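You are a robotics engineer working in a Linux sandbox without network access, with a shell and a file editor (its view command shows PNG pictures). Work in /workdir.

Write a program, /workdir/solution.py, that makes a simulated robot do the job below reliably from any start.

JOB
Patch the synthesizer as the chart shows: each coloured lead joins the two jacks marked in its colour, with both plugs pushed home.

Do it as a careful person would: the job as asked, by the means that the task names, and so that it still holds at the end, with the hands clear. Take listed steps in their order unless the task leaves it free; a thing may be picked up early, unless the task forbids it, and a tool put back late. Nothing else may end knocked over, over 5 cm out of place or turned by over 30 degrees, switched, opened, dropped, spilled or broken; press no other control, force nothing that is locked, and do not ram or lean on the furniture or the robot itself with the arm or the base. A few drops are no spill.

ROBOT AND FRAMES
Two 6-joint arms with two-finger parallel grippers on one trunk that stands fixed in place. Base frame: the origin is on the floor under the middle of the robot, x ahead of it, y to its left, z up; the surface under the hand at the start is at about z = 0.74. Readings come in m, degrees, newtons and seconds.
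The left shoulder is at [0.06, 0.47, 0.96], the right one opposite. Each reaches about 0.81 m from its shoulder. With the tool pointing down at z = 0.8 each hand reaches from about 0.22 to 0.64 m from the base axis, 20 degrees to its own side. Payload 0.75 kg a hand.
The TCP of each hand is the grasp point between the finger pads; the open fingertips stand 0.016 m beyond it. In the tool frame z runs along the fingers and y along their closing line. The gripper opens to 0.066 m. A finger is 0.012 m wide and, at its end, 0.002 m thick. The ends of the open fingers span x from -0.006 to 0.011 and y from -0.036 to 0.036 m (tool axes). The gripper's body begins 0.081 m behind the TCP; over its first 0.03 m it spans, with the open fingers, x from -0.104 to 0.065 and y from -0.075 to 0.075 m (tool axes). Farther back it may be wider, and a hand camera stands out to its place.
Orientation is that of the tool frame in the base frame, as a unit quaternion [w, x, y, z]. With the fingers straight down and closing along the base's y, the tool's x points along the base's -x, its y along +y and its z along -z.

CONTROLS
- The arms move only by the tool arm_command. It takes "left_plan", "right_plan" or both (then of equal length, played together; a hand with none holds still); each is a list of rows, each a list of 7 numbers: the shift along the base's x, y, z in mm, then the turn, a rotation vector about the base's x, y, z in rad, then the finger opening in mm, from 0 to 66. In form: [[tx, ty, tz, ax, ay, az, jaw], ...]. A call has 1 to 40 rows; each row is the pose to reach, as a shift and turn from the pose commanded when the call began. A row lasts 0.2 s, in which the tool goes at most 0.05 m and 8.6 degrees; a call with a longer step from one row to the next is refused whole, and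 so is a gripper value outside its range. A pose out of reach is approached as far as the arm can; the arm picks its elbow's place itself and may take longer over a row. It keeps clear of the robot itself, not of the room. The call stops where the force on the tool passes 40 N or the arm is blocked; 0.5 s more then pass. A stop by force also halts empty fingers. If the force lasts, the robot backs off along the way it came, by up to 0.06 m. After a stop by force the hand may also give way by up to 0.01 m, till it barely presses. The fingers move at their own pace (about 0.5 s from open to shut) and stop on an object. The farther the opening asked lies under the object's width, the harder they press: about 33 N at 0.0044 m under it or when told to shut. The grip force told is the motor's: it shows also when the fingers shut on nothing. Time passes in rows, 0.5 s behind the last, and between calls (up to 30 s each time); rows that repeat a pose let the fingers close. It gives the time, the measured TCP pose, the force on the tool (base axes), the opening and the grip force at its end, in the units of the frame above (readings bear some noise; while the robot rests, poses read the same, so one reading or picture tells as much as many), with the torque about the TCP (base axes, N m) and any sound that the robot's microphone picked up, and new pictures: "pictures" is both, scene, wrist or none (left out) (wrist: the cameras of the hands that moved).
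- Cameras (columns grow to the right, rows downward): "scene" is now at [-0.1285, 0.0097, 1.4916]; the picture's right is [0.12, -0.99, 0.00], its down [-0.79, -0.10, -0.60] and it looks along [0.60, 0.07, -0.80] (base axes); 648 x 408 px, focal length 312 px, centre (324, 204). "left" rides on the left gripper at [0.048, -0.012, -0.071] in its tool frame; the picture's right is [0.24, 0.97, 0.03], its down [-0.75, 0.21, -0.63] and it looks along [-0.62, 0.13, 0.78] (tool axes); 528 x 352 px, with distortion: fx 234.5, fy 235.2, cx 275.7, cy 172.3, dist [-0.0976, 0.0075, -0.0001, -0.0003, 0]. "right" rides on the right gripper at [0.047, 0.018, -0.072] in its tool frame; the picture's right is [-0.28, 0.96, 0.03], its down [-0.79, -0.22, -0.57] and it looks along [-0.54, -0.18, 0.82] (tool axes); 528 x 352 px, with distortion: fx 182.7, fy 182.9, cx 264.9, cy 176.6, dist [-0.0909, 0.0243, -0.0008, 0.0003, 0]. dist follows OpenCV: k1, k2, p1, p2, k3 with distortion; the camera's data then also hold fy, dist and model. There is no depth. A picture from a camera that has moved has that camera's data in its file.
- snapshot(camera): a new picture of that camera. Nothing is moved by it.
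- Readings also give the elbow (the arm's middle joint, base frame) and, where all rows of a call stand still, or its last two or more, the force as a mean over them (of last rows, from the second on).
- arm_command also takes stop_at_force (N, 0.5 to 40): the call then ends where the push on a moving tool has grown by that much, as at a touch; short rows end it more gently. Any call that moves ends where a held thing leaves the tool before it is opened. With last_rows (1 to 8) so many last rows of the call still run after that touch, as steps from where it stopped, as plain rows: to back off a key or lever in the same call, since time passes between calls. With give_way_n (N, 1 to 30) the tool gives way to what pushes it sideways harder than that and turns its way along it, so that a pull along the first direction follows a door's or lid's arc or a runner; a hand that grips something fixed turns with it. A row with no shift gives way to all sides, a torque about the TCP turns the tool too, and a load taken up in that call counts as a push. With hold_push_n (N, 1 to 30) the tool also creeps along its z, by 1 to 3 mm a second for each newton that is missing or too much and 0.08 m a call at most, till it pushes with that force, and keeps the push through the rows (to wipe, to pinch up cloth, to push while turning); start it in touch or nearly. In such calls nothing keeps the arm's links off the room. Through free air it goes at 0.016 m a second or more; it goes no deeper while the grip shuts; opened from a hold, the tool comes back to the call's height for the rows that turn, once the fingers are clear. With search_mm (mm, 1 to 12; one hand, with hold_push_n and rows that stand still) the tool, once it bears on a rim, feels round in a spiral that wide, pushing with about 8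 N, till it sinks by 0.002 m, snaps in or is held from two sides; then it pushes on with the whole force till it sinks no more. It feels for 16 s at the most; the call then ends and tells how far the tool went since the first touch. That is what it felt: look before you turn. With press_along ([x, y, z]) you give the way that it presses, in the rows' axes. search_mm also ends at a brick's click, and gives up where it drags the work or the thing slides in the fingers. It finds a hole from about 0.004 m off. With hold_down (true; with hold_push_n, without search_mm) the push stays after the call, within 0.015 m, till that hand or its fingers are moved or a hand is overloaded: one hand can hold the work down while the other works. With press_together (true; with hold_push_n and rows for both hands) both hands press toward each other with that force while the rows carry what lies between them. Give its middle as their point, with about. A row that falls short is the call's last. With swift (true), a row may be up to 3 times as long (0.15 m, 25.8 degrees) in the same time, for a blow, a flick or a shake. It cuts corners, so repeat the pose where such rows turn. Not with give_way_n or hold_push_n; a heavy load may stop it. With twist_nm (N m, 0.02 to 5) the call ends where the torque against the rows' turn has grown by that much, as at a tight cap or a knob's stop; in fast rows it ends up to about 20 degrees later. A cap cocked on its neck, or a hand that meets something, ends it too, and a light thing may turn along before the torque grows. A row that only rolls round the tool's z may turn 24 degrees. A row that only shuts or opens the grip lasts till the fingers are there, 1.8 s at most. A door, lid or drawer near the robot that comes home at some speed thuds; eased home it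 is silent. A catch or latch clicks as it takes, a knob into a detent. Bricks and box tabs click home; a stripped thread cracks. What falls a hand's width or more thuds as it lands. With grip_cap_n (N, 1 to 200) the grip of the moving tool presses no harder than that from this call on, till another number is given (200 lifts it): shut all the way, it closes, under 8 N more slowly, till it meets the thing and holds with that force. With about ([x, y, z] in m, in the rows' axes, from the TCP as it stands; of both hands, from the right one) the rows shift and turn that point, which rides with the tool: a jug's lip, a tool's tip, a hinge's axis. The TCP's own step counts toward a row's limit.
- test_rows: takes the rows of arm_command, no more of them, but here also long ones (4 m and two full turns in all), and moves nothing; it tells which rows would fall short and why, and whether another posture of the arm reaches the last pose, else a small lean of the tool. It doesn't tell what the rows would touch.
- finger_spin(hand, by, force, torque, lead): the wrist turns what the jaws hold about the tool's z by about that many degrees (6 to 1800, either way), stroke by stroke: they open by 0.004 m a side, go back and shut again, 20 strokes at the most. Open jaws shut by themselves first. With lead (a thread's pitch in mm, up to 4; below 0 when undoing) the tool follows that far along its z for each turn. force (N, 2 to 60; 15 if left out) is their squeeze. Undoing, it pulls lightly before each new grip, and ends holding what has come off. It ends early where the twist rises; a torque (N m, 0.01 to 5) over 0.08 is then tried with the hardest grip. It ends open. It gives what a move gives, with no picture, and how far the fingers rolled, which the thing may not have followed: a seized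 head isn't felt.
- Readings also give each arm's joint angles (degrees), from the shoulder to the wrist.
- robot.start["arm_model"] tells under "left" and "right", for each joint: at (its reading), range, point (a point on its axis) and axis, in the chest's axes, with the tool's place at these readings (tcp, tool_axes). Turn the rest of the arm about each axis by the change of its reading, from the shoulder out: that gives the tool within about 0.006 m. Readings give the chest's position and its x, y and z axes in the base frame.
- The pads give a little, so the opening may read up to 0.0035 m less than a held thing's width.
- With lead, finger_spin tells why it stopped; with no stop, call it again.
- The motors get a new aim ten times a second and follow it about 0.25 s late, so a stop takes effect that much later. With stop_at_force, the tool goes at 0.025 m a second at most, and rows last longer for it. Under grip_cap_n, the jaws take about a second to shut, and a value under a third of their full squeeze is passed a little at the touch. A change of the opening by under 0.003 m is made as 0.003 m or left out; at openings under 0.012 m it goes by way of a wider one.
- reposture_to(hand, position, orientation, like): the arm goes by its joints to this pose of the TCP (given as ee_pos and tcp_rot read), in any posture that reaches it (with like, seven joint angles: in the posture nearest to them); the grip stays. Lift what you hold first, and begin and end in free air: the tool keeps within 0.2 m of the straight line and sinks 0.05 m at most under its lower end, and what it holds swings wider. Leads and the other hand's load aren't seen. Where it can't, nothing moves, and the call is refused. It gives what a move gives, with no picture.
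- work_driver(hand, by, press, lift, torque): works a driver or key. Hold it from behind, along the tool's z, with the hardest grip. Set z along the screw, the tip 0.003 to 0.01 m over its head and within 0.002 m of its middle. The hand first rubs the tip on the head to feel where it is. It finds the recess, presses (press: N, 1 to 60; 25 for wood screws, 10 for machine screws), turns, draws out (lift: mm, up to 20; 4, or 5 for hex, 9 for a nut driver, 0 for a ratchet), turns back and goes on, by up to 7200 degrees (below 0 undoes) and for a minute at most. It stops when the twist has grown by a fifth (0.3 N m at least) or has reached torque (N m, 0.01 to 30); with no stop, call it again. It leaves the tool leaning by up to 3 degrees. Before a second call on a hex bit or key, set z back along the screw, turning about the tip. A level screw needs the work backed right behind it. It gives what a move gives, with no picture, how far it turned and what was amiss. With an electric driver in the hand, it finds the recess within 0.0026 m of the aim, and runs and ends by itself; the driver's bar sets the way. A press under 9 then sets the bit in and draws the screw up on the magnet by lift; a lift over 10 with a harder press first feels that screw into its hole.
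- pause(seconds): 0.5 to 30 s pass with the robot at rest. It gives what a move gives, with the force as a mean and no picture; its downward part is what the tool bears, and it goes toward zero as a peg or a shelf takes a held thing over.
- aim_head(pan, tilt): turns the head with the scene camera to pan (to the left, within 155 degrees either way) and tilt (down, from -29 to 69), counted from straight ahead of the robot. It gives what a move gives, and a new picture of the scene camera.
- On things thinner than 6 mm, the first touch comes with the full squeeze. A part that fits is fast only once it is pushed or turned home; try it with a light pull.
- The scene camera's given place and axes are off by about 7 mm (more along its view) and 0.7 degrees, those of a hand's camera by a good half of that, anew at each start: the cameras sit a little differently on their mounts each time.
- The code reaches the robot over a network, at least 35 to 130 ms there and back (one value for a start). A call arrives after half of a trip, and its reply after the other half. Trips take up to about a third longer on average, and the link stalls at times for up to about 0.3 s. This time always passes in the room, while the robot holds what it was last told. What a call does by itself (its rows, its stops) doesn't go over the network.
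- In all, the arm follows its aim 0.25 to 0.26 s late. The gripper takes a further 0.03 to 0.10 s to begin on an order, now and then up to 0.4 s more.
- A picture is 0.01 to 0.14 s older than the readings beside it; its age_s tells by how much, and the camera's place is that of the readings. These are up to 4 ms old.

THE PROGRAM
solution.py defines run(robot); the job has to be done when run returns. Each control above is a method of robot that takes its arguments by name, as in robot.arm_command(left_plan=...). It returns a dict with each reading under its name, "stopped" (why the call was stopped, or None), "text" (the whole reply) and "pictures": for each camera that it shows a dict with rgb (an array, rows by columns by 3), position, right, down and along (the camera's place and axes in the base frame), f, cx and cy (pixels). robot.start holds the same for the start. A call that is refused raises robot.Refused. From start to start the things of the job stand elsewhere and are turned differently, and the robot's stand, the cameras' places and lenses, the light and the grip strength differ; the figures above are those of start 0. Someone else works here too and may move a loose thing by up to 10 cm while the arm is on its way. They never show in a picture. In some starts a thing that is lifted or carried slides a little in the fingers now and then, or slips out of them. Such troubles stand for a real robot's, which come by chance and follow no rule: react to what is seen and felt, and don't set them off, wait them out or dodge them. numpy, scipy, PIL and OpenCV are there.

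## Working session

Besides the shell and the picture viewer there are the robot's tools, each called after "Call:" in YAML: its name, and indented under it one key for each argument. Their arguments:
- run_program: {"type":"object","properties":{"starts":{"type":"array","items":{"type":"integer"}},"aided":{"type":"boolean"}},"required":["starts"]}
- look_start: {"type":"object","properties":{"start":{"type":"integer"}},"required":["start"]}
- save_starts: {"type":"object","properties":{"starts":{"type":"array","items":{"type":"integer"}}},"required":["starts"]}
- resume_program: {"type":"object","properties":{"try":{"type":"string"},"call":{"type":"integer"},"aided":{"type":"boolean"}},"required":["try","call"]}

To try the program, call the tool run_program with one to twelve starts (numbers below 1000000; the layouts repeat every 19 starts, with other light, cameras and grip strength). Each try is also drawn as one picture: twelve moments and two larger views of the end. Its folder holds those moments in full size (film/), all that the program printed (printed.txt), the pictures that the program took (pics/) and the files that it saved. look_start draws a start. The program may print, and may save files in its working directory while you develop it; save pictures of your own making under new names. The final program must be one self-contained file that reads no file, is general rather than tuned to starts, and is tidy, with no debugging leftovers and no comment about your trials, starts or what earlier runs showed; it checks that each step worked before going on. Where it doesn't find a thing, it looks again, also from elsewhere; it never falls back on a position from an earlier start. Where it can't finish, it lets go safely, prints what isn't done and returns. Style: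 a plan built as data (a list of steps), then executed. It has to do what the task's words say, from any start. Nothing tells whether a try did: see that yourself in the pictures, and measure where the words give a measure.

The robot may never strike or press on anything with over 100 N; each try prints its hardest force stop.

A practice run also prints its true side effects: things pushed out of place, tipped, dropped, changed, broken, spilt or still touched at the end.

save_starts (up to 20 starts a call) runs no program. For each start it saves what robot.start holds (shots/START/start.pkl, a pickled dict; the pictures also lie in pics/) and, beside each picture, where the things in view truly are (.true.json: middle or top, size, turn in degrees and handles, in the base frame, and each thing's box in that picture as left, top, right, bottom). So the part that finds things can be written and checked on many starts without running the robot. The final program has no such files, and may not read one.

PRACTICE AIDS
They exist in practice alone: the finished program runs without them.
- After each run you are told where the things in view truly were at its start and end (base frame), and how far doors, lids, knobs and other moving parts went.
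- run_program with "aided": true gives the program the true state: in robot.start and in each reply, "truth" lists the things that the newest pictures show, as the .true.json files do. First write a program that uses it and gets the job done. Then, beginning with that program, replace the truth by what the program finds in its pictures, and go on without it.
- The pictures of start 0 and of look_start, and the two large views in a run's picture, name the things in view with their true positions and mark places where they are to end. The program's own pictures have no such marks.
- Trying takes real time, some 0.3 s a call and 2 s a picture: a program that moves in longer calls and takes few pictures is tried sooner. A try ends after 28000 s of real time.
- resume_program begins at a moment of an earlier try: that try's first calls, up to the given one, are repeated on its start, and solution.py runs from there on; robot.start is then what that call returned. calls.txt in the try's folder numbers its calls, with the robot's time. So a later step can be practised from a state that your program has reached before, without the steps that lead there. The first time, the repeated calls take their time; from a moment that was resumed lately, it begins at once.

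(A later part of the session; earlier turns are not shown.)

```bash
cd /workdir && cat src/pick.py src/hand.py
```

```text
# ---------------------------------------------------------------------------------------------- picking a plug up

# Ways to hold a plug: where along it, how far beyond the TCP, the opening before (mm) and the width held.
Hold = namedtuple("Hold", "station depth jaw width")
BY_PIN = Hold(0.020, 0.011, 38.0, 2 * PIN_RADIUS)      # to hand it over
BY_BODY = Hold(-0.013, 0.010, 28.0, 2 * BODY_RADIUS)   # crosswise, as it is lifted from the table
READY = Hold(-0.016, 0.009, 28.0, 2 * BODY_RADIUS)     # along the fingers, to plug it in
Pick = namedtuple("Pick", "cost arm hold plug flat tool")
SCAN_SPOTS = [(x, y * side) for x, y in ((0.04, 0.28), (-0.12, 0.28), (0.2, 0.3), (0.0, 0.09), (-0.13, 0.09), (0.16, 0.1))
              for side in (1, -1)]


def grasp(plug, hold, slant, short=0.0):
    """The tool pose for a hold from the plug's x side, fingers `slant` off its axis, stopping `short` of it."""
    axes = about(Y, -slant)
    return plug @ pose(axes, vector(short, 0, hold.station) - axes @ [0.002, 0, hold.depth])


def in_hand(arm, plug):
    """A plug's pose in the tool's frame, rolled as grasp() has it."""
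    local = inverse(arm.tool) @ plug
    return pose(frame(local[:3, 2], np.cross([0, 1, 0], local[:3, 2])), local[:3, 3])


def grips(arm, hold, size):
    return -0.0032 < arm.opening - hold.width * size < 0.0015


def close_on(rig, arm, hold, plug):
    """Shut the fingers on a plug, which draws it into their middle plane."""
    rig.grip(arm, 0)
    if not grips(arm, hold, rig.room.size):
        rig.grip(arm, hold.jaw)
        raise Trouble("the %s hand missed the plug" % arm.hand)
    local = inverse(arm.tool) @ plug
    axes = about(Y, np.arctan2(local[0, 2], local[2, 2]))
    arm.hold, arm.held = hold, pose(axes, apply(local, UP * hold.station) * [1, 0, 1] - axes[:, 2] * hold.station)


def let_go(rig, arm, jaw):
    arm.hold = None
    rig.grip(arm, jaw)


def overlook(rig):
    """Take the arms aside and see from the head where the synthesizer and the chart are now."""
    room = rig.room
    travel(rig, {arm: parked(arm) for arm in rig.arms})
    view = rig.look_round()
    panel, _, score = find_panel(view, room.panel[2, 3], [room.size])
    if score > 0.35 and length(apply(panel, JACKS) - apply(room.panel, JACKS)).max() > 0.01:
        room.panel = panel
    seen = sight_panel(view, room.panel, room.size, (0.01, 0.01))
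    if seen and len(seen[1]) >= 6:
        was, now = room.jacks[seen[1]], view.on_plane(seen[2], room.panel[:3, 3])
        arms, others = was - was.mean(axis=0), now - now.mean(axis=0)
        spin = about(Z, np.cross(arms, others)[:, 2].sum() / dot(arms, others).sum())
        room.panel = pose(spin, now.mean(axis=0) - spin @ was.mean(axis=0)) @ room.panel
    chart, size, score = find_chart(view, rig.head_tint, room.table)
    if score > 0.45:
        room.chart, room.chart_size = chart, size


def thick_spots(room, shot, centre, reach, least, off_panel):
    """Places as high as a lying plug where a shot shows the lead's colour as thick as a plug, the plainest first."""
    step = 0.002
    points = centre * LEVEL + sheet(np.arange(-reach[0], reach[0], step), np.arange(-reach[1], reach[1], step),
                                    room.table + BODY_RADIUS * room.size)
    top = sample(shot.like, shot.view.project(points)) * (shot.view.depth(points) > 0)
    top = cv2.morphologyEx(top, cv2.MORPH_TOPHAT, np.ones((18, 18)))
    strength = cv2.GaussianBlur(top, (0, 0), 0.004 / step) - cv2.GaussianBlur(top, (0, 0), 0.013 / step)
    strength *= room.shows_table(shot.view.eye, points, off_panel)
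    if room.anchor is not None:
        strength *= length(np.cross(unit(points - shot.view.eye), apply(room.home(room.anchor), BODY_MIDDLE) - shot.view.eye)) > 0.014
    peaks = (strength >= cv2.dilate(strength, np.ones((7, 7)))) & (strength > least)
    return points[peaks][np.argsort(-strength[peaks])]


def loose_plugs(room, shots, centre):
    """The plugs that the shots show near a place, as [(pose, lies flat on the table, score)], best first."""
    dice, found = np.random.default_rng(0), []

    def fitted(middles, axes, spread):
        points = middles + axes * BODY_LENGTH * 0.55
        best = np.argmax(np.mean([shot.scores(points, axes) for shot in shots], axis=0))
        plug, scores = find_plug(shots, pose(frame(axes[best], UP), points[best]), spread)
        return plug, float(np.mean(scores))

    for shot in shots:
        for spot in thick_spots(room, shot, centre, (0.13, 0.13), 0.33, shot.colour == "white" and room.gap(centre) > 0.012)[:6]:
            sight = unit(shot.view.eye - spot)
            if any(length(np.cross(apply(plug, BODY_MIDDLE) - spot, sight)) < 0.006 for plug, _, score in found if score > 0.6):
                continue
            plug, score = fitted(spot + dice.normal(size=(500, 3)) * LEVEL * 0.004, heading(dice.uniform(0, 7, 500)), LYING)
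            found.append((plug, True, score))
            if score < 0.7:
                middles = spot + sight / sight[2] * dice.uniform(0, 0.13, (4000, 1))
                plug, other = fitted(middles, unit(dice.normal(size=(4000, 3))), [0.2, 0.2, 0.004, 0.004, 0.004])
                if other > score + 0.1:
                    found[-1] = plug, False, other
    found.sort(key=lambda entry: -entry[2])
    return [entry for i, entry in enumerate(found) if entry[2] > 0.45 and all(
        length(apply(entry[0], BODY_MIDDLE) - apply(better[0], BODY_MIDDLE)) > 0.011 for better in found[:i])]


def view_spot(rig, arm, spot, colour, aside):
    """A close shot of a place, from `aside` (rad) of the line to the arm's shoulder."""
    outward = bearing(spot - arm.kin.shoulder)
    eye = spot + 0.19 * unit(UP - 0.42 * heading(outward + aside))

    def tools(v):
        axes = turn(v[..., :3] * LEVEL) @ leaning(v[..., 2], 0)
        return pose(axes, spot - axes[..., 2] * v[..., 3:])

    def cost(v):
        return (crowding(rig, {arm: arm.kin.solve(tools(v))}, wary=0.02) + (v[:, 2] - outward) ** 2
                + (length(apply(tools(v), arm.mount[:3, 3]) - eye) / 0.025) ** 2)

    arm.jaw = WIDE
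    travel(rig, {arm: arm.kin.solve(tools(feasible(cost, [0, 0, outward, 0.115], [0.25, 0.25, 0.4, 0.015], 200)))})
    return rig.shot(arm, colour)


def feasible(cost, centres, spread, count=600, rounds=8):
    values, least = minimise(cost, centres, spread, count, rounds)
    if least > 60:
        raise Trouble("no posture of the arms was found")
    return values


def plan_pick(rig, arm, hold, plug, flat, shots):
    """The best way for an arm to take a loose plug."""
    width, jaw = hold.width * rig.room.size, 1000 * hold.width + 10
    clutter = [(shot.view, shot.tint.likeness(shot.image, None)) for shot in shots]
    beside = np.outer([-1, 1], width / 2 + np.array([0.0025, 0.005, 0.008])).ravel()
    tread = sheet(np.linspace(-0.004, 0.01, 5), beside, hold.depth + 0.002).reshape(-1, 3)

    def tools(v):
        slant, roll, twist, along, short = v.T
        pivot = UP * hold.station
        return grasp(plug @ pose(about(Z, roll) @ about(X, twist), pivot + vector(0, 0, along)) @ pose(position=-pivot), hold, slant, short)

    def cost(v):
        tool, above = tools(v), tools(v + [0, 0, 0, 0, 0.045])
        litter = np.min([sample(image, view.project(apply(tool, tread)), 1) for view, image in clutter], axis=0)
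        return (crowding(rig, {arm: arm.kin.solve(tool)}, {arm: jaw}) + 0.5 * crowding(rig, {arm: arm.kin.solve(above)}, {arm: hold.jaw})
                + 15 * litter.mean(axis=1) + np.sum(((v - [1.4, 0, 0, 0, 0]) / [0.45, 0.15, 0.3, 0.003, 0.0015]) ** 2, axis=1))

    values, least = minimise(cost, [1.4, 0, 0, 0, 0], [0.4, 0.15, 0.3, 0.002, 0.001], 300)
    return Pick(least, arm, hold, plug, flat, tools(values))


def search_lead(rig, colour, worker):
    """Look for a loose plug of a lead, first where the head sees its colour, and choose how to take it."""
    room, best, seen = rig.room, None, []
    shot = Shot(rig.scene, rig.head_tint, colour, room.size)
    spots = list(thick_spots(room, shot, vector(0.53, 0, 0), (0.34, 0.6), 0.22, colour == "white")[:4])
    for number, spot in enumerate(spots + [apply(room.panel, vector(x, y, 0.007 - CASE_HEIGHT)) for x, y in SCAN_SPOTS]):
        if best and best.cost < (8 if number < len(spots) else 40):
            break
        on_top = rig.scene.on_plane(rig.scene.project(spot), room.panel[:3, 3]) if number < len(spots) else spot + UP * CASE_HEIGHT
        spot = on_top if room.gap(on_top) < 0.008 else spot
        if any(length(spot - other) < 0.05 for other in seen):
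            continue
        seen.append(spot)
        looker = min(rig.arms, key=lambda arm: length(spot - arm.kin.shoulder))
        if length(rig.other(looker).tool[:3, 3] - spot) < 0.35:
            travel(rig, {rig.other(looker): parked(rig.other(looker))})
        shots = [view_spot(rig, looker, spot, colour, aside) for aside in (-0.8, 0.8)]
        for plug, flat, score in loose_plugs(room, shots, spot)[:2]:
            for arm in rig.arms:
                if length(plug[:3, 3] - arm.kin.shoulder) < 0.78:
                    pick = plan_pick(rig, arm, BY_BODY if arm is worker else BY_PIN, plug, flat, shots)
                    pick = pick._replace(cost=pick.cost + excess(-score, -0.8, 0.08) + 2 * (arm is worker))
                    best = pick if best is None or pick.cost < best.cost else best
    if best is None or best.cost > 80:
        raise Trouble("no %s plug was found that can be picked up" % colour)
    return best


def pick_up(rig, colour, worker):
    """Lift a loose plug of a lead: the working hand takes its body, the other hand its pin."""
    overlook(rig)
    _, arm, hold, plug, flat, tool = search_lead(rig, colour, worker)
    if length(rig.other(arm).tool[:3, 3] - plug[:3, 3]) < 0.35:
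        travel(rig, {rig.other(arm): parked(rig.other(arm))})
    relative, away = inverse(plug) @ tool, unit(np.cross(tool[:3, 1], plug[:3, 2]))
    arm.jaw = hold.jaw + 6
    travel(rig, {arm: arm.kin.solve(shifted(tool, away * 0.045))})
    for short in (0.03, 0.014):
        rig.go(arm, shifted(plug @ relative, away * short))
        plug, scores = find_plug([rig.shot(arm, colour)], plug, [0.02, 0.05, 0.0007, 0.002, 0.002])
        if scores[0] < 0.4:
            raise Trouble("the %s plug is no longer where it was seen" % colour)
    arm.jaw = 1000 * hold.width + 10
    rig.go(arm, shifted(plug @ relative, away * 0.012))
    rig.go(arm, plug @ relative, speed=0.03, free=False)
    close_on(rig, arm, hold, plug)
    rig.go(arm, shifted(arm.tool, away * 0.045))


# ---------------------------------------------------------------------------------------------- from hand to hand

PIN_SLANT = 1.25


def upright(values):
    """Plug poses from place, lean about x and y, and the heading of the hand that holds it."""
    return pose(turn(values[..., 3:6] * LEVEL) @ leaning(values[..., 5], 0), values[..., :3])


def rolled(plug, angle):
    return plug @ pose(about(Z, -angle))


def holding(arm, plug):
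    """Joint angles that bring the held plug to a pose."""
    return arm.kin.solve(plug @ inverse(arm.held))


def droop(room, plug):
    """How plainly the cable leaves a plug away from the hand on its x side, from -1 to 1."""
    pull = -UP if room.anchor is None else unit(unit((room.jacks[room.anchor] - plug[..., :3, 3]) * LEVEL) * 0.5 - UP)
    return -dot(pull, plug[..., :3, 0])


def over_edge(room, points):
    """The cost of holding a lead so near the table's front edge that it might fall beyond it."""
    return excess(-apply(inverse(room.panel), points)[..., 0], 0.04, 0.04) + excess(-points[..., 0], -0.38, 0.04)


def see_plug(rig, arm, colour, shots, guess, spread, slack):
    """Add a new shot to the earlier ones, and fit the plug to them all."""
    shots.insert(0, rig.shot(arm, colour))
    plug, scores = find_plug(shots, guess, spread, slack)
    if scores[0] < 0.4:
        raise Trouble("the %s hand does not see the %s plug" % (arm.hand, colour))
    return plug


def take(rig, arm, hold, slant, plug):
    rig.go(arm, grasp(plug, hold, slant, 0.015), grasp(plug, hold, slant), speed=0.04)
    close_on(rig, arm, hold, plug)


def plan_meeting(rig, giver, hold, slant):
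    """Where a hand takes a plug over: the plug's pose as the giver holds it, as the taker will, and the slant."""
    room, taker = rig.room, rig.other(giver)
    freedom = 0.02 if hold is READY else 0.25

    def cost(v):
        given = upright(v)
        taken = rolled(given, v[:, 6] - v[:, 5])
        postures = {giver: holding(giver, given), taker: taker.kin.solve(grasp(taken, hold, v[:, 7]))}
        before = {giver: postures[giver], taker: taker.kin.solve(grasp(taken, hold, v[:, 7], 0.06))}
        total = (crowding(rig, postures, {giver: 1000 * giver.hold.width + 10, taker: hold.jaw}) + taker.kin.strain(before[taker])
                 + giver.kin.strain(holding(giver, given @ pose(position=[0.04, 0, 0]))) + ((v[:, 7] - slant) / freedom) ** 2
                 + excess(-droop(room, given), -0.1, 0.1) + excess(-droop(room, taken), -0.15, 0.1) * (hold is READY)
                 + excess(np.cos(v[:, 6] - v[:, 5]), -0.3, 0.15) + excess(-np.cos(v[:, 6] - v[:, 5]), 0.8, 0.2) * (hold is READY)
                 + dot(v[:, 3:5], v[:, 3:5]) * (hold is READY))
        if room.anchor is None:
            return total + over_edge(room, v[:, :3]) + ((hanging(given, room.size)[:, -1, 2] - room.panel[2, 3] - 0.09) / 0.02) ** 2
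        return total + excess(slack(given, room.home(room.anchor), room.size), 0.06, 0.03)

    place = [0.4, 0.1 * taker.side, 1.2] if room.anchor is None else room.jacks[room.anchor] + [-0.13, 0, 0.14]
    leans = [(0, 0.2)] if hold is READY else [(0, 0.3), (0, 1.2), (0.8 * giver.side, 0.5)]
    values = feasible(cost, [[*place, *lean, -giver.side * a, giver.side * (2.1 - a), slant] for lean in leans for a in (0.6, 1.4)],
                      [0.05, 0.06, 0.03, 0.2, 0.2, 0.4, 0.4, freedom], 800, 14)
    return upright(values), rolled(upright(values), values[6] - values[5]), values[7]


def hand_over(rig, giver, colour, hold, slant):
    """Pass the plug that one hand holds to the other hand."""
    taker = rig.other(giver)
    given, taken, slant = plan_meeting(rig, giver, hold, slant)
    taker.jaw, shots, offering = hold.jaw + 16, [], holding(giver, given)
    travel(rig, {giver: offering, taker: side_view(rig, taker, taken, hold, slant, 0.06, offering)}, 0.15)
    rig.call("pause", seconds=0.5)
    plug = see_plug(rig, taker, colour, shots, taken, [0.2, 0.2, 0.007, 0.007, 0.007], 0.001)
    taker.jaw = hold.jaw
    rig.go(taker, grasp(plug, hold, slant, 0.05), grasp(plug, hold, slant, 0.025))
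    take(rig, taker, hold, slant, see_plug(rig, taker, colour, shots, plug, [0.1, 0.1, 0.004, 0.004, 0.004], 0.001))
    let_go(rig, giver, 1000 * giver.hold.width + 10)
    rig.go(giver, shifted(giver.tool, given[:3, 0] * 0.025))
    giver.jaw = WIDE if hold is READY else giver.jaw
    rig.go(giver, shifted(giver.tool, given[:3, 0] * 0.015))
    if hold is READY:
        shots = [rig.shot(taker, colour), rig.shot(giver, colour)]
        taker.held = in_hand(taker, find_plug(shots, taker.tool @ taker.held, [0.07, 0.03, 0.003, 0.001, 0.003])[0])


def plan_catch(rig, arm, plug):
    """How an arm best takes a dangling plug by its pin: the plug's pose rolled to suit, and the slant."""
    def cost(v):
        near, far = (arm.kin.solve(grasp(rolled(plug, v[:, 0]), BY_PIN, v[:, 1], short)) for short in (0, 0.07))
        return crowding(rig, {arm: near}, {arm: BY_PIN.jaw}) + arm.kin.strain(far) + ((v[:, 1] - PIN_SLANT) / 0.2) ** 2 + v[:, 0] ** 2

    roll, slant = feasible(cost, [0, PIN_SLANT], [0.5, 0.15], 150, 5)
    return rolled(plug, roll), slant


def side_view(rig, arm, plug, hold, slant, short, fixed=None):
    """Joint angles from which an arm sees a plug from another side than it will take it from."""
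    rolls = np.array([-0.6, -0.45, -0.3, 0.3, 0.45, 0.6])
    postures = arm.kin.solve(grasp(rolled(plug, rolls), hold, slant, short))
    return postures[np.argmin(crowding(rig, {arm: postures}, wary=0.01, fixed=fixed) - 4 * np.abs(rolls))]


def catch_other_end(rig, worker, colour):
    """While the working hand holds one plug up, the other hand takes the dangling one by its pin."""
    helper, shots = rig.other(worker), []
    place = hanging(worker.tool @ worker.held, rig.room.size)[-2]
    plug, slant = plan_catch(rig, helper, pose(leaning(bearing(place - helper.kin.shoulder), 0), place))
    helper.jaw = WIDE
    travel(rig, {helper: side_view(rig, helper, shifted(plug, UP * 0.07), BY_PIN, 0.9, 0.08)})
    plug = see_plug(rig, helper, colour, shots, plug, [0.15, 0.15, 0.025, 0.025, 0.015], 0.004)
    for short in (0.05, 0.025):
        plug, slant = plan_catch(rig, helper, plug)
        travel(rig, {helper: helper.kin.solve(grasp(plug, BY_PIN, slant, short))}, 0.1)
        plug = see_plug(rig, helper, colour, shots, plug, [0.15, 0.15, 0.008, 0.008, 0.006], 0.004)
    for _ in range(10):
        rig.call("pause", seconds=0.5)
        before, plug = plug, see_plug(rig, helper, colour, shots[1:], plug, [0.05, 0.05, 0.004, 0.004, 0.002], 0.004)
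        if length(plug[:3, 3] - before[:3, 3]) < 0.0015:
            break
    helper.jaw = BY_PIN.jaw
    take(rig, helper, BY_PIN, slant, plug)
```

```bash
cd /workdir && cat src/seat.py src/plan.py src/calib.py src/colour.py
```

```text
# ---------------------------------------------------------------------------------------------- plugging in

def plan_seating(rig, arm, jack, side, held=None):
    """The heading and slant with which an arm best plugs into a jack, so that the cable falls toward `side`."""
    room = rig.room

    def cost(v):
        home = room.home(jack, v[:, 0])
        tool = grasp(home, READY, v[:, 1]) if held is None else home @ inverse(held)
        return (arm_crowding(room, arm, arm.kin.solve(tool), 22) + arm.kin.strain(arm.kin.solve(shifted(tool, UP * 0.1)))
                + ((v[:, 0] - side) / 0.8) ** 2 + ((v[:, 1] - 0.4) / 0.15) ** 2)

    return minimise(cost, [bearing(room.jacks[jack] - arm.kin.shoulder), 0.4], [0.7, 0.12], 200, 5)


def take_aim(rig, arm, colour):
    """See the held plug and the jacks anew; gives what turns the arm's own idea of a pose into the true one."""
    shot = rig.shot(arm, colour)
    plug, scores = find_plug([shot], arm.tool @ arm.held, [0.015, 0.02, 0.0015, 0.001, 0.0015])
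    if scores[0] < 0.6 or length(in_hand(arm, plug)[:3, 3] - arm.held[:3, 3]) > 0.002:
        plug, scores = find_plug([shot], arm.tool @ arm.held, [0.12, 0.03, 0.004, 0.001, 0.005])
    if scores[0] > 0.4:
        arm.held = in_hand(arm, plug)
    seen = sight_panel(shot.view, rig.room.panel, rig.room.size, (0.005, 0.003))
    if seen is None:
        raise Trouble("the %s camera does not see the jacks" % arm.hand)
    return seen[0].place @ inverse(shot.view.place)


def press(rig, arm, tool, jack, newtons, rocking):
    """Push the held plug down with that force, rocking it about the jack, and ease off again."""
    place = rig.room.jacks[jack]
    shares = np.r_[np.linspace(0.2, 1, 5), np.ones(12 if rocking else 3), 0.75, 0.5, 0.25, 0]
    leans = rocking * heading(np.arange(len(shares)) * 0.8) * (shares[:, None] == 1)
    path = arm.kin.solve(pose(turn(leans), place) @ shifted(tool, -place))
    rig.play({arm: path}, np.outer(shares * newtons, arm.kin.torques(path[0], place, -UP)))


def plug_in(rig, arm, colour, jack, side):
    """Put the held plug into a jack and push it until it snaps home."""
    room = rig.room
    forward, slant = plan_seating(rig, arm, jack, side, arm.held)[0]
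    home, pin, fix = room.home(jack, forward), PIN_LENGTH * room.size, pose()

    def over(height, aside=0.0):
        return inverse(fix) @ shifted(home, UP * (pin + height) + aside) @ inverse(arm.held)

    helper = rig.other(arm)
    lay = 0.03 * heading(side) * (room.anchor is not None)
    high = next((q for q in (arm.kin.solve(over(h, lay * k)) for h, k in ((0.1, 1), (0.1, 0))) if arm.kin.leeway(q).min() > 0.05), arm.kin.solve(over(0.07)))
    travel(rig, {arm: high, helper: plan_waiting(rig, helper, home, high) if helper.hold else parked(helper)}, 0.15)
    for height in (0.05, 0.02, 0.006):
        rig.go(arm, over(height))
        fix = take_aim(rig, arm, colour)
    rig.snapped = False
    for attempt in range(8):
        aside = 0.002 * heading(forward + 2.4 * (attempt - 1)) * (attempt > 0)
        rig.reach(arm, over(0.003, aside))
        rig.go(arm, over(-0.011, aside), speed=0.02, free=False)
        if apply(fix @ arm.tool @ arm.held, UP * pin)[2] < home[2, 3] - 0.005:
            break
        rig.go(arm, over(0.008))
        fix = take_aim(rig, arm, colour)
    else:
        raise Trouble("the %s plug does not find its jack" % colour)
    for newtons, rocking, regrip in ((20, 0, False), (26, 0.03, False), (24, 0, True), (30, 0.03, False), (30, 0.04, True)):
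        if regrip:
            let_go(rig, arm, 21)
            rig.go(arm, inverse(fix) @ grasp(shifted(home, UP * 0.004), READY, slant), speed=0.03, free=False)
            close_on(rig, arm, READY, inverse(fix) @ shifted(home, UP * 0.004))
        press(rig, arm, over(-pin - 0.002), jack, newtons, rocking)
        if rig.snapped:
            break
    else:
        print("NOT SNAPPED", colour, jack)
    room.seated[jack] = colour
    room.anchor = jack if room.anchor is None else None
    let_go(rig, arm, 23)
    rig.go(arm, shifted(arm.tool, UP * 0.02), shifted(arm.tool, UP * 0.075 - heading(forward) * 0.025))


def plan_waiting(rig, helper, home, high):
    """Joint angles in which the other hand keeps the lead's second plug while the first goes home."""
    room, worker = rig.room, rig.other(helper)
    low = holding(worker, home)

    def cost(v):
        q = holding(helper, upright(v))
        return (crowding(rig, {helper: q}, wary=0.03, fixed=low) + 0.5 * crowding(rig, {helper: q}, wary=0.03, fixed=high)
                + excess(-droop(room, upright(v)), -0.2, 0.15) + (length(v[:, :3] - place) / 0.08) ** 2)

    place = home[:3, 3] + [-0.08, 0.12 * helper.side, 0.14]
    return holding(helper, upright(feasible(cost, [[*place, 0.3 * helper.side, 0.3, -helper.side * a] for a in (0.6, 1.3)],
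                                            [0.05, 0.05, 0.03, 0.3, 0.3, 0.4], 400, 10)))


# ---------------------------------------------------------------------------------------------- the plan

Step = namedtuple("Step", "colour jacks side")    # join these jacks with this lead, its loop lying toward `side`


def loop_points(jacks):
    """Where on the panel the cable between two jacks comes down, and its heading: across them, toward the knobs."""
    first, second = JACKS[list(jacks)]
    along = unit(second - first) * np.sign(second[1] - first[1] + 1e-6)
    across = np.cross(along, UP)
    angles = np.linspace(0.2, np.pi - 0.2, 30)[:, None]
    return (first + second) / 2 + along * np.cos(angles) * length(second - first) / 2 + across * np.sin(angles) * 0.11, bearing(across)


def make_plan(pairs):
    """The steps, in the order in which the cables lie least across jacks that are still to be used."""
    def cover(earlier, later):
        gaps = length(loop_points(pairs[earlier])[0][:, None] - JACKS[list(pairs[later])]).min(axis=0)
        return np.sum(np.exp(-gaps / 0.02))

    covers = {(a, b): cover(a, b) for a in pairs for b in pairs}
    orders = {frozenset(): (0.0, [])}
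    for _ in pairs:
        longer = {}
        for done, (cost, order) in orders.items():
            for colour in pairs.keys() - done:
                option = cost + sum(covers[earlier, colour] for earlier in order), order + [colour]
                longer[done | {colour}] = min(option, longer.get(done | {colour}, option))
        orders = longer
    return [Step(colour, pairs[colour], float(loop_points(pairs[colour])[1])) for colour in orders[frozenset(pairs)][1]]


def assign(rig, step):
    """The arm that does a step's plugging, and the jacks that are left, the one farther from it first."""
    room, jacks = rig.room, [jack for jack in step.jacks if jack not in rig.room.seated]
    side = bearing(room.panel[:3, 0]) + step.side
    worker = min(rig.arms, key=lambda arm: sum(plan_seating(rig, arm, jack, side)[1] for jack in jacks))
    forward = heading(plan_seating(rig, worker, jacks[0], side)[0][0])
    return worker, sorted(jacks, key=lambda jack: -dot(room.jacks[jack], forward)), side


def advance(rig, step):
    """Do the next thing that a step needs, going by what the hands hold."""
    worker, jacks, side = assign(rig, step)
    helper = rig.other(worker)
    if worker.hold is READY:
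        if len(jacks) == 2 and not helper.hold:
            catch_other_end(rig, worker, step.colour)
        plug_in(rig, worker, step.colour, jacks[0], side)
    elif helper.hold is BY_PIN:
        hand_over(rig, helper, step.colour, READY, plan_seating(rig, worker, jacks[0], side)[0][1])
    elif worker.hold is BY_BODY:
        hand_over(rig, worker, step.colour, BY_PIN, PIN_SLANT)
    else:
        pick_up(rig, step.colour, worker)


def recover(rig):
    """After a trouble: note what the hands still hold, and take them back into free air."""
    for arm in rig.arms:
        if arm.hold and not grips(arm, arm.hold, rig.room.size):
            let_go(rig, arm, 25)
        if arm.tool[2, 3] < rig.room.panel[2, 3] + 0.1:
            rig.go(arm, shifted(arm.tool, UP * 0.03 - arm.tool[:3, 2] * 0.03))
        rig.fix_aim(arm)


def carry_out(rig, step):
    troubles = 0
    while troubles < 4 and not all(jack in rig.room.seated for jack in step.jacks):
        try:
            advance(rig, step)
        except Trouble as trouble:
            print("TROUBLE", trouble)
            troubles += 1
            recover(rig)
    return troubles < 4


# ---------------------------------------------------------------------------------------------- surveying

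class Survey:
    """Finds the panel's place and size, with the errors of the joints and the cameras, from sightings of the jacks."""
    SPREAD = np.r_[0.05, 0.02, 0.02, 0.02, 0.05,
                   np.tile(np.r_[0.02, 0.007, 0.01, 0.04, 0.04, 0.04, [0.006] * 3, 0.003, 0.003, 0.008], 2),
                   [0.01] * 3, 0.006, 0.006, 0.015]
    PART = {"left": slice(5, 17), "right": slice(17, 29), "scene": slice(29, 35)}
    NOISE = np.diag(np.repeat([0.0016, 0.0006], 3) ** 2)

    def __init__(self, rig):
        self.rig, self.rough = rig, (rig.room.panel, rig.room.size)
        self.values, self.sightings = np.zeros(len(self.SPREAD)), []

    def add(self, arm, doubt):
        """Keep what the newest picture of a hand, or of the head if arm is None, shows of the jacks."""
        room = self.rig.room
        seen = sight_panel(arm.view if arm else self.rig.scene, room.panel, room.size, doubt)
        if seen is None or len(seen[1]) < 7:
            return False
        (arm.tint if arm else self.rig.head_tint).learn(seen[0], room.panel, room.size)
        view, _, spread = fit_camera(seen[0], room.jacks[seen[1]], seen[2], (0.3, 0.3), 0.15)
        weight = np.linalg.inv(np.linalg.cholesky(spread + (self.NOISE if arm else 0)))
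        place = inverse(room.panel) @ view.place
        place[:3, 3] /= room.size
        self.sightings.append((arm, arm.reading if arm else view.told, place, weight))
        return True

    def placed(self, values):
        return nudged(self.rough[0], np.r_[0, 0, values[:4]]), self.rough[1] * (1 + values[4])

    def misfits(self, values):
        panel, size = self.placed(values)
        out = []
        for arm, reading, place, weight in self.sightings:
            error = values[self.PART[arm.hand if arm else "scene"]]
            model = arm.kin.forward(reading + error[:6]) @ arm.told_mount if arm else reading
            model = model @ pose(turn(error[-6:-3]), error[-3:])
            seen = panel @ pose(place[:3, :3], place[:3, 3] * size)
            out.append(weight @ np.r_[cv2.Rodrigues(seen[:3, :3] @ model[:3, :3].T)[0][:, 0], seen[:3, 3] - model[:3, 3]])
        return np.array(out)

    def solve(self):
        """Set the rig by all sightings so far; gives how badly each of them fits."""
        for tolerance in (100, 15, 6, 6):
            misfit = self.misfits(self.values)
            trust = 1 / (1 + (length(misfit)[:, None] / tolerance) ** 2)
            slope = np.array([((self.misfits(self.values + step) - misfit) * trust).ravel() / 0.02
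                              for step in np.diag(self.SPREAD) * 0.02]).T
            self.values = self.values - self.SPREAD * np.linalg.solve(
                slope.T @ slope + np.eye(len(self.values)), slope.T @ (misfit * trust).ravel() + self.values / self.SPREAD)
        self.rig.room.panel, self.rig.room.size = self.placed(self.values)
        for arm in self.rig.arms:
            error = self.values[self.PART[arm.hand]]
            arm.offset, arm.mount = error[:6], arm.told_mount @ pose(turn(error[6:9]), error[9:])
        error = self.values[self.PART["scene"]]
        self.rig.head_error = pose(turn(error[:3]), error[3:])
        return length(self.misfits(self.values))


# Tool poses for viewing the panel: ahead of, beside and above its middle, heading inward and tilt (degrees).
SURVEY_POSES = [(-0.09, 0.20, 0.17, 60, 15), (-0.10, 0.10, 0.12, 30, 10), (-0.12, 0.10, 0.11, -25, 25),
                (-0.06, 0.07, 0.13, -10, 55), (-0.05, 0.00, 0.12, 15, 45), (-0.04, 0.10, 0.11, 45, 20),
                (-0.02, 0.15, 0.13, 85, 45), (0.00, 0.20, 0.12, 110, 15), (-0.06, 0.17, 0.14, 75, -20),
                (-0.10, 0.12, 0.16, 0, -25), (-0.15, 0.22, 0.10, 45, 10)]
HEAD_AIMS = [(5, 48), (15, 40), (-8, 42), (20, 55)]


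def survey_room(rig):
    """Find the panel from the head, then measure it and each arm's errors with the hand cameras."""
    for arm in rig.arms:
        rig.fix_aim(arm)
    rig.move({arm: [parked(arm)] for arm in rig.arms})
    for pan, tilt in HEAD_AIMS:
        rig.head_picture = rig.call("aim_head", pan=pan, tilt=tilt)["pictures"]["scene"]
        panel, size, score = find_panel(rig.scene)
        rig.room = Room(panel, size)
        survey = Survey(rig)
        if score > 0.5 and survey.add(None, (0.02, 0.01)):
            break
    else:
        raise Trouble("the synthesizer was not found")
    for arm in rig.arms:
        count = 0
        for x, y, z, inward, tilt in SURVEY_POSES:
            axes = leaning(bearing(panel[:3, 0]) - arm.side * np.radians(inward), np.radians(tilt))
            spot = apply(panel, [x, y * arm.side, z])
            spot[0] = max(spot[0], PLATFORM_EDGE + 0.09)
            postures = arm.kin.solve(pose(axes, spot + np.outer([0, 0.03, 0.06, 0.09], unit((arm.kin.shoulder - spot) * LEVEL))))
            for q in postures[arm.kin.leeway(postures).min(axis=1) > 0][:1]:
                rig.move({arm: [q]})
                rig.grip(arm, WIDE)
                rig.look(arm)
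                count += survey.add(arm, np.array([0.06, 0.014]) / np.sqrt(1 + 2 * count))
                survey.solve()
        rig.move({arm: [parked(arm)]})
        if count < 6:
            raise Trouble("the %s camera does not see the jacks" % arm.hand)


def study_chart(rig):
    """Find the chart and read it: {colour: (jack, jack)}. Two pictures from the head have to agree."""
    room, readings = rig.room, []
    for pan, tilt in HEAD_AIMS[1::-1] + HEAD_AIMS[::-1]:
        rig.head_picture = rig.call("aim_head", pan=pan, tilt=tilt)["pictures"]["scene"]
        room.chart, room.chart_size, score = find_chart(rig.scene, rig.head_tint, room.table)
        pairs = score > 0.45 and read_chart(rig.scene, room.chart, room.chart_size)
        if pairs and pairs in readings:
            return pairs
        readings.append(pairs)
    raise Trouble("the chart could not be read")


# Lead colours as places in the chroma plane (toward red, toward yellow-green) of a white-balanced picture.
PALETTE = {"red": (0.66, 0.04), "orange": (0.60, 0.26), "yellow": (0.45, 0.50), "green": (-0.22, 0.42),
           "teal": (-0.53, -0.01), "blue": (-0.40, -0.38), "purple": (0.0, -0.41), "pink": (0.31, -0.12),
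           "white": (0.0, 0.0)}


def chroma(rgb):
    rgb = np.asarray(rgb, np.float32)
    plane = np.array([[1.0, 0.0], [-0.5, 0.866], [-0.5, -0.866]], np.float32)
    return rgb @ plane / np.hypot(rgb.max(axis=-1, keepdims=True), 25)


class Tint:
    """How one camera renders white and the table."""

    def __init__(self):
        self.whites, self.tables = [], []
        self.gain, self.table = np.ones(3, np.float32), np.array([0.22, 0.2])

    def learn(self, view, panel, size):
        def colours(points):
            points = apply(panel, points.reshape(-1, 3) * size)
            pixels = view.project(points)
            values = sample(view.rgb, pixels[view.inside(pixels) & (view.depth(points) > 0)]).astype(np.float32)
            return values[np.argsort(values.sum(axis=1))]

        face = colours(sheet(np.arange(-0.055, 0.068, 0.0015), np.arange(-0.15, 0.15, 0.0015)))
        self.whites.append(unit(face[int(0.85 * len(face)):int(0.98 * len(face))].mean(axis=0)))
        white = np.median(self.whites, axis=0)
        self.gain = (white.mean() / white).astype(np.float32)
        beside = np.r_[-0.34:-0.2:0.01, 0.2:0.34:0.01]
        table = colours(sheet(np.arange(-0.14, 0.1, 0.01), beside, -CASE_HEIGHT))
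        table = table[(table.max(axis=1) > 90) & (table.max(axis=1) < 250)]
        if len(table) > 60:
            self.tables.append(np.median(table, axis=0))
            self.table = np.median(chroma(np.array(self.tables) * self.gain), axis=0)

    def likeness(self, rgb, colour):
        """From 0 to 1: how much each pixel looks like this lead (None: any lead) and not like another or the table."""
        rgb = rgb * self.gain
        shades = np.array(list(PALETTE.values()) + [self.table, self.table * 1.2], np.float32)
        votes = np.exp((chroma(rgb) @ shades.T - 0.5 * np.sum(shades ** 2, axis=1)) / 0.011)
        mine = votes[..., list(PALETTE).index(colour)] if colour else votes[..., :len(PALETTE)].sum(axis=-1)
        share = mine / votes.sum(axis=-1)
        return share * np.clip(rgb.max(axis=-1) / 50 - 1, 0, 1) if colour == "white" else share
```

```bash
cd /workdir && cat src/panel.py src/chart.py; cat vw.py dev.py o.sh ed.py
```

```text
# The synthesizer's own frame: origin amid the jacks on the panel's face, x toward the knobs, y to the left.
# Its measures are nominal; the size factor of this one is found with its place.
COLUMNS, ROWS = 8, 3
JACKS = np.array([[(1 - row) * 0.044, (3.5 - column) * 0.040, 0.0]
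                  for row in range(ROWS) for column in range(COLUMNS)])
KNOBS = JACKS[:COLUMNS] + [0.042, 0.0, 0.0]
RING_INNER, RING_OUTER = 0.0036, 0.0082
CASE_FRONT, CASE_BACK, CASE_SIDE, CASE_HEIGHT = -0.070, 0.123, 0.178, 0.058
ROUGH_TABLE = 0.745


def grey(rgb):
    return cv2.cvtColor(rgb, cv2.COLOR_RGB2GRAY).astype(np.float32)


def ring_shade(radius, soft):
    return (np.clip((radius - RING_INNER) / soft + 0.5, 0, 1) * np.clip((RING_OUTER - radius) / soft + 0.5, 0, 1))


def panel_shade(points):
    """How bright the synthesizer and the table round it look from above, at points of its frame."""
    x, y = points[..., 0], points[..., 1]
    out = np.where((x > CASE_FRONT - 0.035) & (x < CASE_BACK) & (np.abs(y) < CASE_SIDE), 0.0, 0.7)
    for jack in JACKS:
        out += 0.9 * ring_shade(np.hypot(x - jack[0], y - jack[1]), 0.002)
        out += 0.5 * ((np.abs(x - jack[0] - 0.016) < 0.004) & (np.abs(y - jack[1]) < 0.013))
    for knob in KNOBS:
        out += np.hypot((x - knob[0] - 0.01) / 1.5, y - knob[1]) < 0.009
    return out.astype(np.float32)


def find_panel(view, height=ROUGH_TABLE + CASE_HEIGHT, sizes=(0.92, 0.97, 1.02, 1.07, 1.12)):
    """Rough pose and size factor of the panel in a picture from the head, and how well it matched."""
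    step = 0.003
    xs, ys = np.arange(0.15, 0.95, step), np.arange(-0.5, 0.6, step)
    top = sample(grey(view.rgb), view.project(sheet(xs, ys, height)))

    def detail(image):
        return cv2.GaussianBlur(image, (0, 0), 1.0) - 0.7 * cv2.GaussianBlur(image, (0, 0), 5.0)

    top = detail(top)
    fine = np.arange(-0.32, 0.32, 0.0015)
    drawing = cv2.GaussianBlur(panel_shade(sheet(fine, fine)), (0, 0), 1.0)
    patch = sheet(np.arange(-40, 46) * step, np.arange(-68, 69) * step)

    def match(yaw, size):
        local = (patch @ about(Z, yaw) / size - fine[0]) / 0.0015
        score = cv2.matchTemplate(top, detail(sample(drawing, local[..., 1::-1])), cv2.TM_CCOEFF_NORMED)
        i, j = np.unravel_index(np.argmax(score), score.shape)
        return score[i, j], yaw, size, xs[i + 40], ys[j + 68]

    best = max(match(yaw, size) for yaw in np.radians(np.arange(-39, 40, 3)) for size in sizes)
    best = max(match(best[1] + a, best[2] + b) for a in (-0.018, 0, 0.018) for b in (-0.017, 0, 0.017))
    return pose(about(Z, best[1]), [best[3], best[4], height]), best[2], best[0]


def vertex(a, b, c):
    """Where between three evenly spaced values their peak lies, from -1 to 1."""
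    return np.clip(0.5 * (a - c) / np.minimum(a - 2 * b + c, -1e-6), -1, 1)


def ring_candidates(view, panel, size, reach, least):
    """Pixels of the things that look like jack rings, were the panel where it is thought to be."""
    step = 0.001
    xs = np.arange(-0.056 - reach, 0.056 + reach, step)
    ys = np.arange(-0.152 - reach, 0.152 + reach, step)
    points = apply(panel, sheet(xs, ys) * size)
    top = sample(view.rgb.min(axis=2).astype(np.float32), view.project(points), 30)
    near = np.arange(-11, 12) * step
    ring = ring_shade(np.linalg.norm(sheet(near, near), axis=-1), 0.002).astype(np.float32)
    ring -= ring.mean()
    ring /= np.linalg.norm(ring)
    spread = cv2.blur(top * top, ring.shape) - cv2.blur(top, ring.shape) ** 2
    score = cv2.filter2D(top, -1, ring) / np.sqrt((np.maximum(spread, 0) + 20) * ring.size)
    peaks = (score >= cv2.dilate(score, np.ones((9, 9)))) & (score > least)
    i, j = np.nonzero(peaks[1:-1, 1:-1])
    i, j = i + 1, j + 1
    di, dj = vertex(score[i - 1, j], score[i, j], score[i + 1, j]), vertex(score[i, j - 1], score[i, j], score[i, j + 1])
    found = apply(panel, np.column_stack([xs[i] + di * step, ys[j] + dj * step, 0 * di]) * size)
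    return view.project(found), score[i, j]


def fit_camera(view, points, pixels, doubt, noise=0.5):
    """The camera pose that shows the points at the pixels, held to the view's own pose by `doubt` (rad, m)."""
    weight = np.repeat(1.0 / np.asarray(doubt), 3)
    seen = view.rays(pixels) @ view.place[:3, :3]
    change, gain = np.zeros(6), view.f[0] / noise
    for _ in range(5):
        place = nudged(view.place, change)
        rays, arms = seen @ place[:3, :3].T, points - place[:3, 3]
        length = np.linalg.norm(arms, axis=1)
        arms = arms / length[:, None]
        by_turn = np.cross(np.eye(3)[None], rays[:, None]).transpose(0, 2, 1)
        by_shift = (np.eye(3) - arms[:, :, None] * arms[:, None, :]) / length[:, None, None]
        slope = np.concatenate([by_turn, by_shift], axis=2).reshape(-1, 6) * gain
        firmness = slope.T @ slope + np.diag(weight ** 2)
        change = change - np.linalg.solve(firmness, slope.T @ (rays - arms).ravel() * gain + weight ** 2 * change)
    return view.at(nudged(view.place, change)), float(np.sum((change * weight) ** 2)), np.linalg.inv(firmness)


def pair_rings(view, jacks, pixels, limit):
    """Which jack each ring is: (jack numbers, ring numbers) of those less than `limit` apart on the panel."""
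    gaps = np.linalg.norm(jacks[:, None] - view.on_plane(pixels, jacks[0])[None], axis=2)
    which = np.nonzero(gaps.min(axis=1) < limit)[0]
    return which, gaps.argmin(axis=1)[which]


def sight_panel(view, panel, size, doubt):
    """Set a view right by the jack rings it shows: (view, jack numbers, their pixels), or None."""
    jacks = apply(panel, JACKS * size)
    distance = np.linalg.norm(jacks - view.eye, axis=1)
    reach = min(0.07, 3 * np.hypot(doubt[1], doubt[0] * distance.mean()))
    pixels, scores = ring_candidates(view, panel, size, reach, 0.55)
    if len(pixels) < 2:
        return None
    spots = view.on_plane(pixels, jacks[0])
    best = None
    for seed in np.argsort(-scores + np.linalg.norm(spots - view.eye, axis=1))[:5]:
        for jack in np.nonzero(np.linalg.norm(jacks - spots[seed], axis=1) < reach)[0]:
            which, rings = np.array([jack]), np.array([seed])
            for radius, limit in ((0.07, 0.012), (0.13, 0.008), (0.5, 0.005), (0.5, 0.0025)):
                trial, strain, _ = fit_camera(view, jacks[which], pixels[rings], doubt, 1.0)
                which, rings = pair_rings(trial, jacks, pixels, limit)
                near = np.linalg.norm(jacks[which] - jacks[jack], axis=1) < radius
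                which, rings = which[near], rings[near]
            merit = 8 * np.sum(scores[rings] - 0.4) - 0.5 * strain
            if len(which) >= 2 and (best is None or merit > best[0]):
                best = merit, trial
    if best is None:
        return None
    trial = best[1]
    pixels, _ = ring_candidates(trial, panel, size, 0.005, 0.68)
    if len(pixels) < 2:
        return None
    which, rings = pair_rings(trial, jacks, pixels, 0.004)
    while len(which) >= 2:
        trial = fit_camera(view, jacks[which], pixels[rings], doubt)[0]
        misses = np.linalg.norm(trial.project(jacks[which]) - pixels[rings], axis=1)
        if misses.max() < 1.0:
            return trial, which, pixels[rings]
        which, rings = np.delete(which, misses.argmax()), np.delete(rings, misses.argmax())
    return None


# ---------------------------------------------------------------------------------------------- the chart
# Its frame: origin amid its lower edge, x up its face, y to the left, z out of its face; nominal measures.

CHART_HEIGHT, CHART_SIDE, CHART_SLOPE = 0.283, 0.2, np.radians(60)
DOTS = np.array([[0.180 - 0.042 * row, (3.5 - column) * 0.0383, 0.0] for row in range(ROWS) for column in range(COLUMNS)])


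def chart_drawing(points):
    """How dark and how colourful a chart is at points of its frame, whatever patch it shows."""
    def patch(low, high):
        return box_gap(points[..., :2], low, high) < 0

    dark = 0.55 * patch([0.259, -0.157], [0.277, 0.189]) + 0.25 * patch([0.074, -0.159], [0.254, 0.159])
    dark += 0.2 * patch([0.238, -0.15], [0.248, 0.15])
    vivid = np.zeros_like(dark)
    for place in DOTS:
        vivid += 0.7 * (length(points - place) < 0.009)
        dark += 0.2 * patch(place[:2] + [0.012, -0.011], place[:2] + [0.02, 0.011])
    for key in sheet(np.array([0.057, 0.033]), np.array([0.181, 0.051, -0.078])).reshape(-1, 3)[:, :2]:
        vivid += patch(key - 0.0095, key + 0.0095)
        dark += 0.3 * patch(key - [0.009, 0.08], key + [0.009, -0.014])
    return np.dstack([dark + 0.4 * vivid, vivid]).astype(np.float32)


def find_chart(view, tint, table):
    """The chart's pose, its size factor and how well it matched, from a picture of the head."""
    step = 0.004
    rgb = view.rgb * tint.gain
    layers = np.dstack([-np.log(rgb.mean(axis=2) + 60), 1.5 * length(chroma(rgb))]).astype(np.float32)
    points = sheet(np.arange(0.022, 0.282, step), np.arange(-49, 50) * step)
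    drawing = cv2.GaussianBlur(chart_drawing(points), (0, 0), 0.7)

    def standing(x, y, yaw):
        return pose(about(Z, yaw) @ about(Y, -CHART_SLOPE), vector(x, y, table + 0.003))

    def match(x, yaw, size=1.07):
        plane = apply(standing(x, 0, yaw), sheet(np.arange(-0.01, 0.315, step), np.arange(-135, 161) * step) * size)
        score = cv2.matchTemplate(sample(layers, view.project(plane)), drawing, cv2.TM_CCOEFF_NORMED)
        i, j = np.unravel_index(np.argmax(score), score.shape)
        foot = plane[i, j + 49] - 0.022 * size * standing(x, 0, yaw)[:3, 0]
        return score[i, j], *view.on_plane(view.project(foot), UP * (table + 0.003))[:2], yaw

    def mismatch(values):
        charts = standing(*values.T[:3])
        charts[:, :3, :3] *= values[:, 3, None, None]
        seen, drawn = sample(layers, view.project(apply(charts, points.reshape(-1, 3)[::2]))), drawing.reshape(-1, 2)[::2]
        return -unit((seen - seen.mean(axis=1, keepdims=True)).reshape(len(values), -1)) @ unit((drawn - drawn.mean(axis=0)).ravel())

    rough = sorted(match(x, yaw) for x in np.arange(0.45, 0.95, 0.035) for yaw in np.radians(np.arange(-36, 37, 4)))
    values, cost = minimise(mismatch, [[*place[1:], size] for place in rough[-3:] for size in (1.0, 1.07, 1.14)],
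                            [0.008, 0.005, 0.03, 0.035], 400, 12)
    return standing(*values[:3]), values[3], -cost


def read_chart(view, chart, size):
    """The two jacks of each colour as {colour: (jack, jack)}, or None if the dots are not plain to see."""
    def colours(points):
        near = sheet(np.linspace(-0.0025, 0.0025, 3), np.linspace(-0.0025, 0.0025, 3)).reshape(-1, 3)
        return sample(view.rgb, view.project(apply(chart, (points[:, None] + near) * size))).mean(axis=1)

    ground = np.median(colours(DOTS[:COLUMNS] + [0.04, 0, 0]), axis=0)
    dots = colours(DOTS) / ground
    seen = np.column_stack([chroma(dots * 150), 1.5 * dots.max(axis=1) * (length(chroma(dots * 150)) < 0.12)])
    shades = np.array([[*shade, 1.95 * (name == "white")] for name, shade in PALETTE.items()] + [[0, 0, 1.2]])
    slots = np.r_[np.repeat(np.arange(len(PALETTE)), 2), [len(PALETTE)] * len(DOTS)]
    gaps = length(seen[:, None] - shades[slots])
    kinds = slots[linear_sum_assignment(gaps ** 2)[1]]
    pairs = {name: tuple(np.nonzero(kinds == kind)[0].tolist()) for kind, name in enumerate(PALETTE) if kind in kinds}
    plain = length(seen - shades[kinds]).max() < 0.3 and all(len(pair) == 2 for pair in pairs.values())
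    return pairs if pairs and plain else None
from dev import *; loadall()
# vw.py cols scale run:n,n,a-b ...   views with fits drawn (scale 'z' = zoom on the fits)
cols,s=int(sys.argv[1]),sys.argv[2];ims=[]
for spec in sys.argv[3:]:
    run,ns=spec.split(':');d=rundir(run) if run.isdigit() else '/workdir/runs/%03d_start%s'%(int(run.split('_')[0]),run.split('_')[1])
    V,F=pickle.load(open(d+'/views.pkl','rb'))
    for t in ns.split(','):
        if t=='last': sel=[max(V)]
        elif t[0].isdigit(): a,b=(t.split('-')*2)[:2];sel=[n for n in V if int(a)<=n<=int(b)]
        else: sel=[n for n in V if V[n]['who']==t]
        for n in sel:
            e=V[n];v=View({**e['picture'],'rgb':cv2.imdecode(e['picture']['rgb'],1)},e['place']);fs=[f for f in F if n in f['n']]
            lab='%s:%d %s %s '%(run,n,e['cam'][0],e['who'][:9])+' '.join('%.2f'%f['scores'][f['n'].index(n)] for f in fs[-4:])
            if s=='z':
                if fs: ims.append(drawplug(v,fs[-1]['plug'],1.0,256,lab))
                continue
            im=v.rgb;k=float(s);flip=im.shape[0]==352
            if flip: M=np.array([[-k,0,527*k],[0,-k,351*k]])
            else: c=v.project([.5,.06,.79]);M=np.array([[1.6*k,0,k*(264-1.6*c[0])],[0,1.6*k,k*(176-1.6*c[1])]])
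            im=cv2.warpAffine(im,M,(int(528*k),int(352*k)),flags=cv2.INTER_CUBIC)
            for f in fs:
                P=outline(v.eye,f['plug'][None,:3,3],f['plug'][None,:3,2],1.0,MARKS)[0][0]
                for q in v.project(P)@M[:,:2].T+M[:,2]: cv2.circle(im,tuple(int(x) for x in q),0,(0,255,255),-1)
            cv2.putText(im,lab,(4,13),0,.42,(255,255,0),1);ims.append(im)
grid(ims,cols)
import pickle,glob,os,sys
def load(*names):
    src=''.join(open(f'/workdir/src/{n}.py').read() for n in names)
    open('/tmp/_all.py','w').write(src)
    exec(compile(src,'/tmp/_all.py','exec'),sys._getframe(1).f_globals)
import numpy as np,cv2
from scipy.spatial.transform import Rotation
np.set_printoptions(precision=4,suppress=True,linewidth=200)
def toolof(r,h):
    w=list(r[h+'_tcp_rot']);T=np.eye(4);T[:3,:3]=Rotation.from_quat(w[1:]+w[:1]).as_matrix();T[:3,3]=r[h+'_ee_pos'];return T
def rundir(n): return glob.glob(f'/workdir/runs/{int(n):03d}_*')[0]
def log(n): return pickle.load(open(rundir(n)+'/log.pkl','rb'))
def save(name,rgb): cv2.imwrite('/workdir/v/'+name+'.png',np.ascontiguousarray(rgb[...,::-1]) if rgb.ndim==3 else rgb)
def logof(name): return pickle.load(open('/workdir/runs/'+name+'/log.pkl','rb'))
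import zlib,io
def loadall():
    src=''.join(open(f'/workdir/src/{n}.py').read() for n in open('/workdir/src/ORDER').read().split())
    p=f'/tmp/_all{os.getpid()%4}.py';open(p,'w').write(src)
    exec(compile(src,p,'exec'),sys._getframe(1).f_globals)
def kept(path):
    g=sys.modules['__main__'].__dict__
    class U(pickle.Unpickler):
        def persistent_load(self,p): return None if p=='robot' else g[p]
    if not path.startswith('/'): path='/workdir/runs/'+path
    return U(io.BytesIO(zlib.decompress(open(path,'rb').read()))).load()
rad=np.radians
def drawplug(view,plug,size,px=300,label='',span=.05):
    g=sys.modules['__main__'].__dict__
    P,_=g['outline'](view.eye,plug[None,:3,3],plug[None,:3,2],size,g['MARKS']);p=view.project(P[0])
    c=view.project(plug[:3,3]-.004*plug[:3,2]);half=max(np.abs(p-c).max()*1.35,20)
    k=px/2/half;sg=-1 if view.rgb.shape[0]==352 else 1
    M=np.array([[sg*k,0,px/2-sg*k*c[0]],[0,sg*k,px/2-sg*k*c[1]]])
    im=cv2.warpAffine(view.rgb,M,(px,px),flags=cv2.INTER_CUBIC)
    for q in p@M[:,:2].T+M[:,2]: cv2.circle(im,tuple(int(round(x*16)) for x in q),16,(0,255,255),-1,cv2.LINE_AA,4)
    cv2.putText(im,label,(3,12),0,.4,(255,255,0),1)
    return im
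def grid(ims,cols,name='a'):
    ims=list(ims)
    while len(ims)%cols: ims.append(ims[0]*0)
    save(name,np.vstack([np.hstack(ims[i:i+cols]) for i in range(0,len(ims),cols)]))
def oldrig(s):
    "a rig from the survey checkpoints of run 008, in the new form"
    g=sys.modules['__main__'].__dict__
    rig,sv=kept(f'008_start{s}/state_95.bin')[:2]
    rig.arms=[rig.arms['left'],rig.arms['right']];room=rig.room=g['Room'](sv.__dict__['panel'],sv.__dict__['size'])
    v=kept(f'008_start{s}/keep_73_scene.bin');rig.head_picture=v.picture;rig.head_error=np.linalg.inv(v.told)@v.place
    rig.head_tint=g['Tint']();rig.head_tint.learn(v,room.panel,room.size)
    room.chart,room.chart_size,_=g['find_chart'](v,rig.head_tint,room.table)
    for a,n in zip(rig.arms,('87_scanleft','92_scanright')):
        a.hold=a.held=None;a.tint=g['Tint']();a.tint.learn(kept(f'008_start{s}/keep_{n}.bin'),room.panel,room.size);a.reading=g['parked'](a)-a.offset
    return rig
PAIRS={'red': (0, 2), 'orange': (3, 8), 'yellow': (1, 10), 'green': (4, 18), 'teal': (11, 13), 'blue': (12, 19), 'purple': (5, 20), 'pink': (6, 21), 'white': (7, 22)}
#!/bin/bash
d=$(ls -d /workdir/runs/${1:-}* | tail -1); echo $d; sed 's/  */ /g;s/\[ /[/g;s/ \]/]/g' $d/out.txt
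def sub(p,a,b):
    p='/workdir/'+(p if '/' in p else 'src/'+p)+'.py';s=open(p).read();assert s.count(a)==1,(p,a,s.count(a));open(p,'w').write(s.replace(a,b))
def func(p,name,new):
    "replace a top-level def/class or a method by new text"
    import re
    p='/workdir/'+(p if '/' in p else 'src/'+p)+'.py';s=open(p).read()
    m=list(re.finditer(r'^( *)(def|class) '+name+r'\b',s,re.M));assert len(m)==1,(name,len(m));m=m[0]
    e=re.compile(r'\n+(?=\n {0,%d}\S)'%len(m.group(1))).search(s,m.end())
    end=e.start() if e else len(s.rstrip('\n'))
    open(p,'w').write(s[:m.start()]+new.strip('\n')+s[end:] if new else s[:m.start()].rstrip('\n')+s[end:])
```

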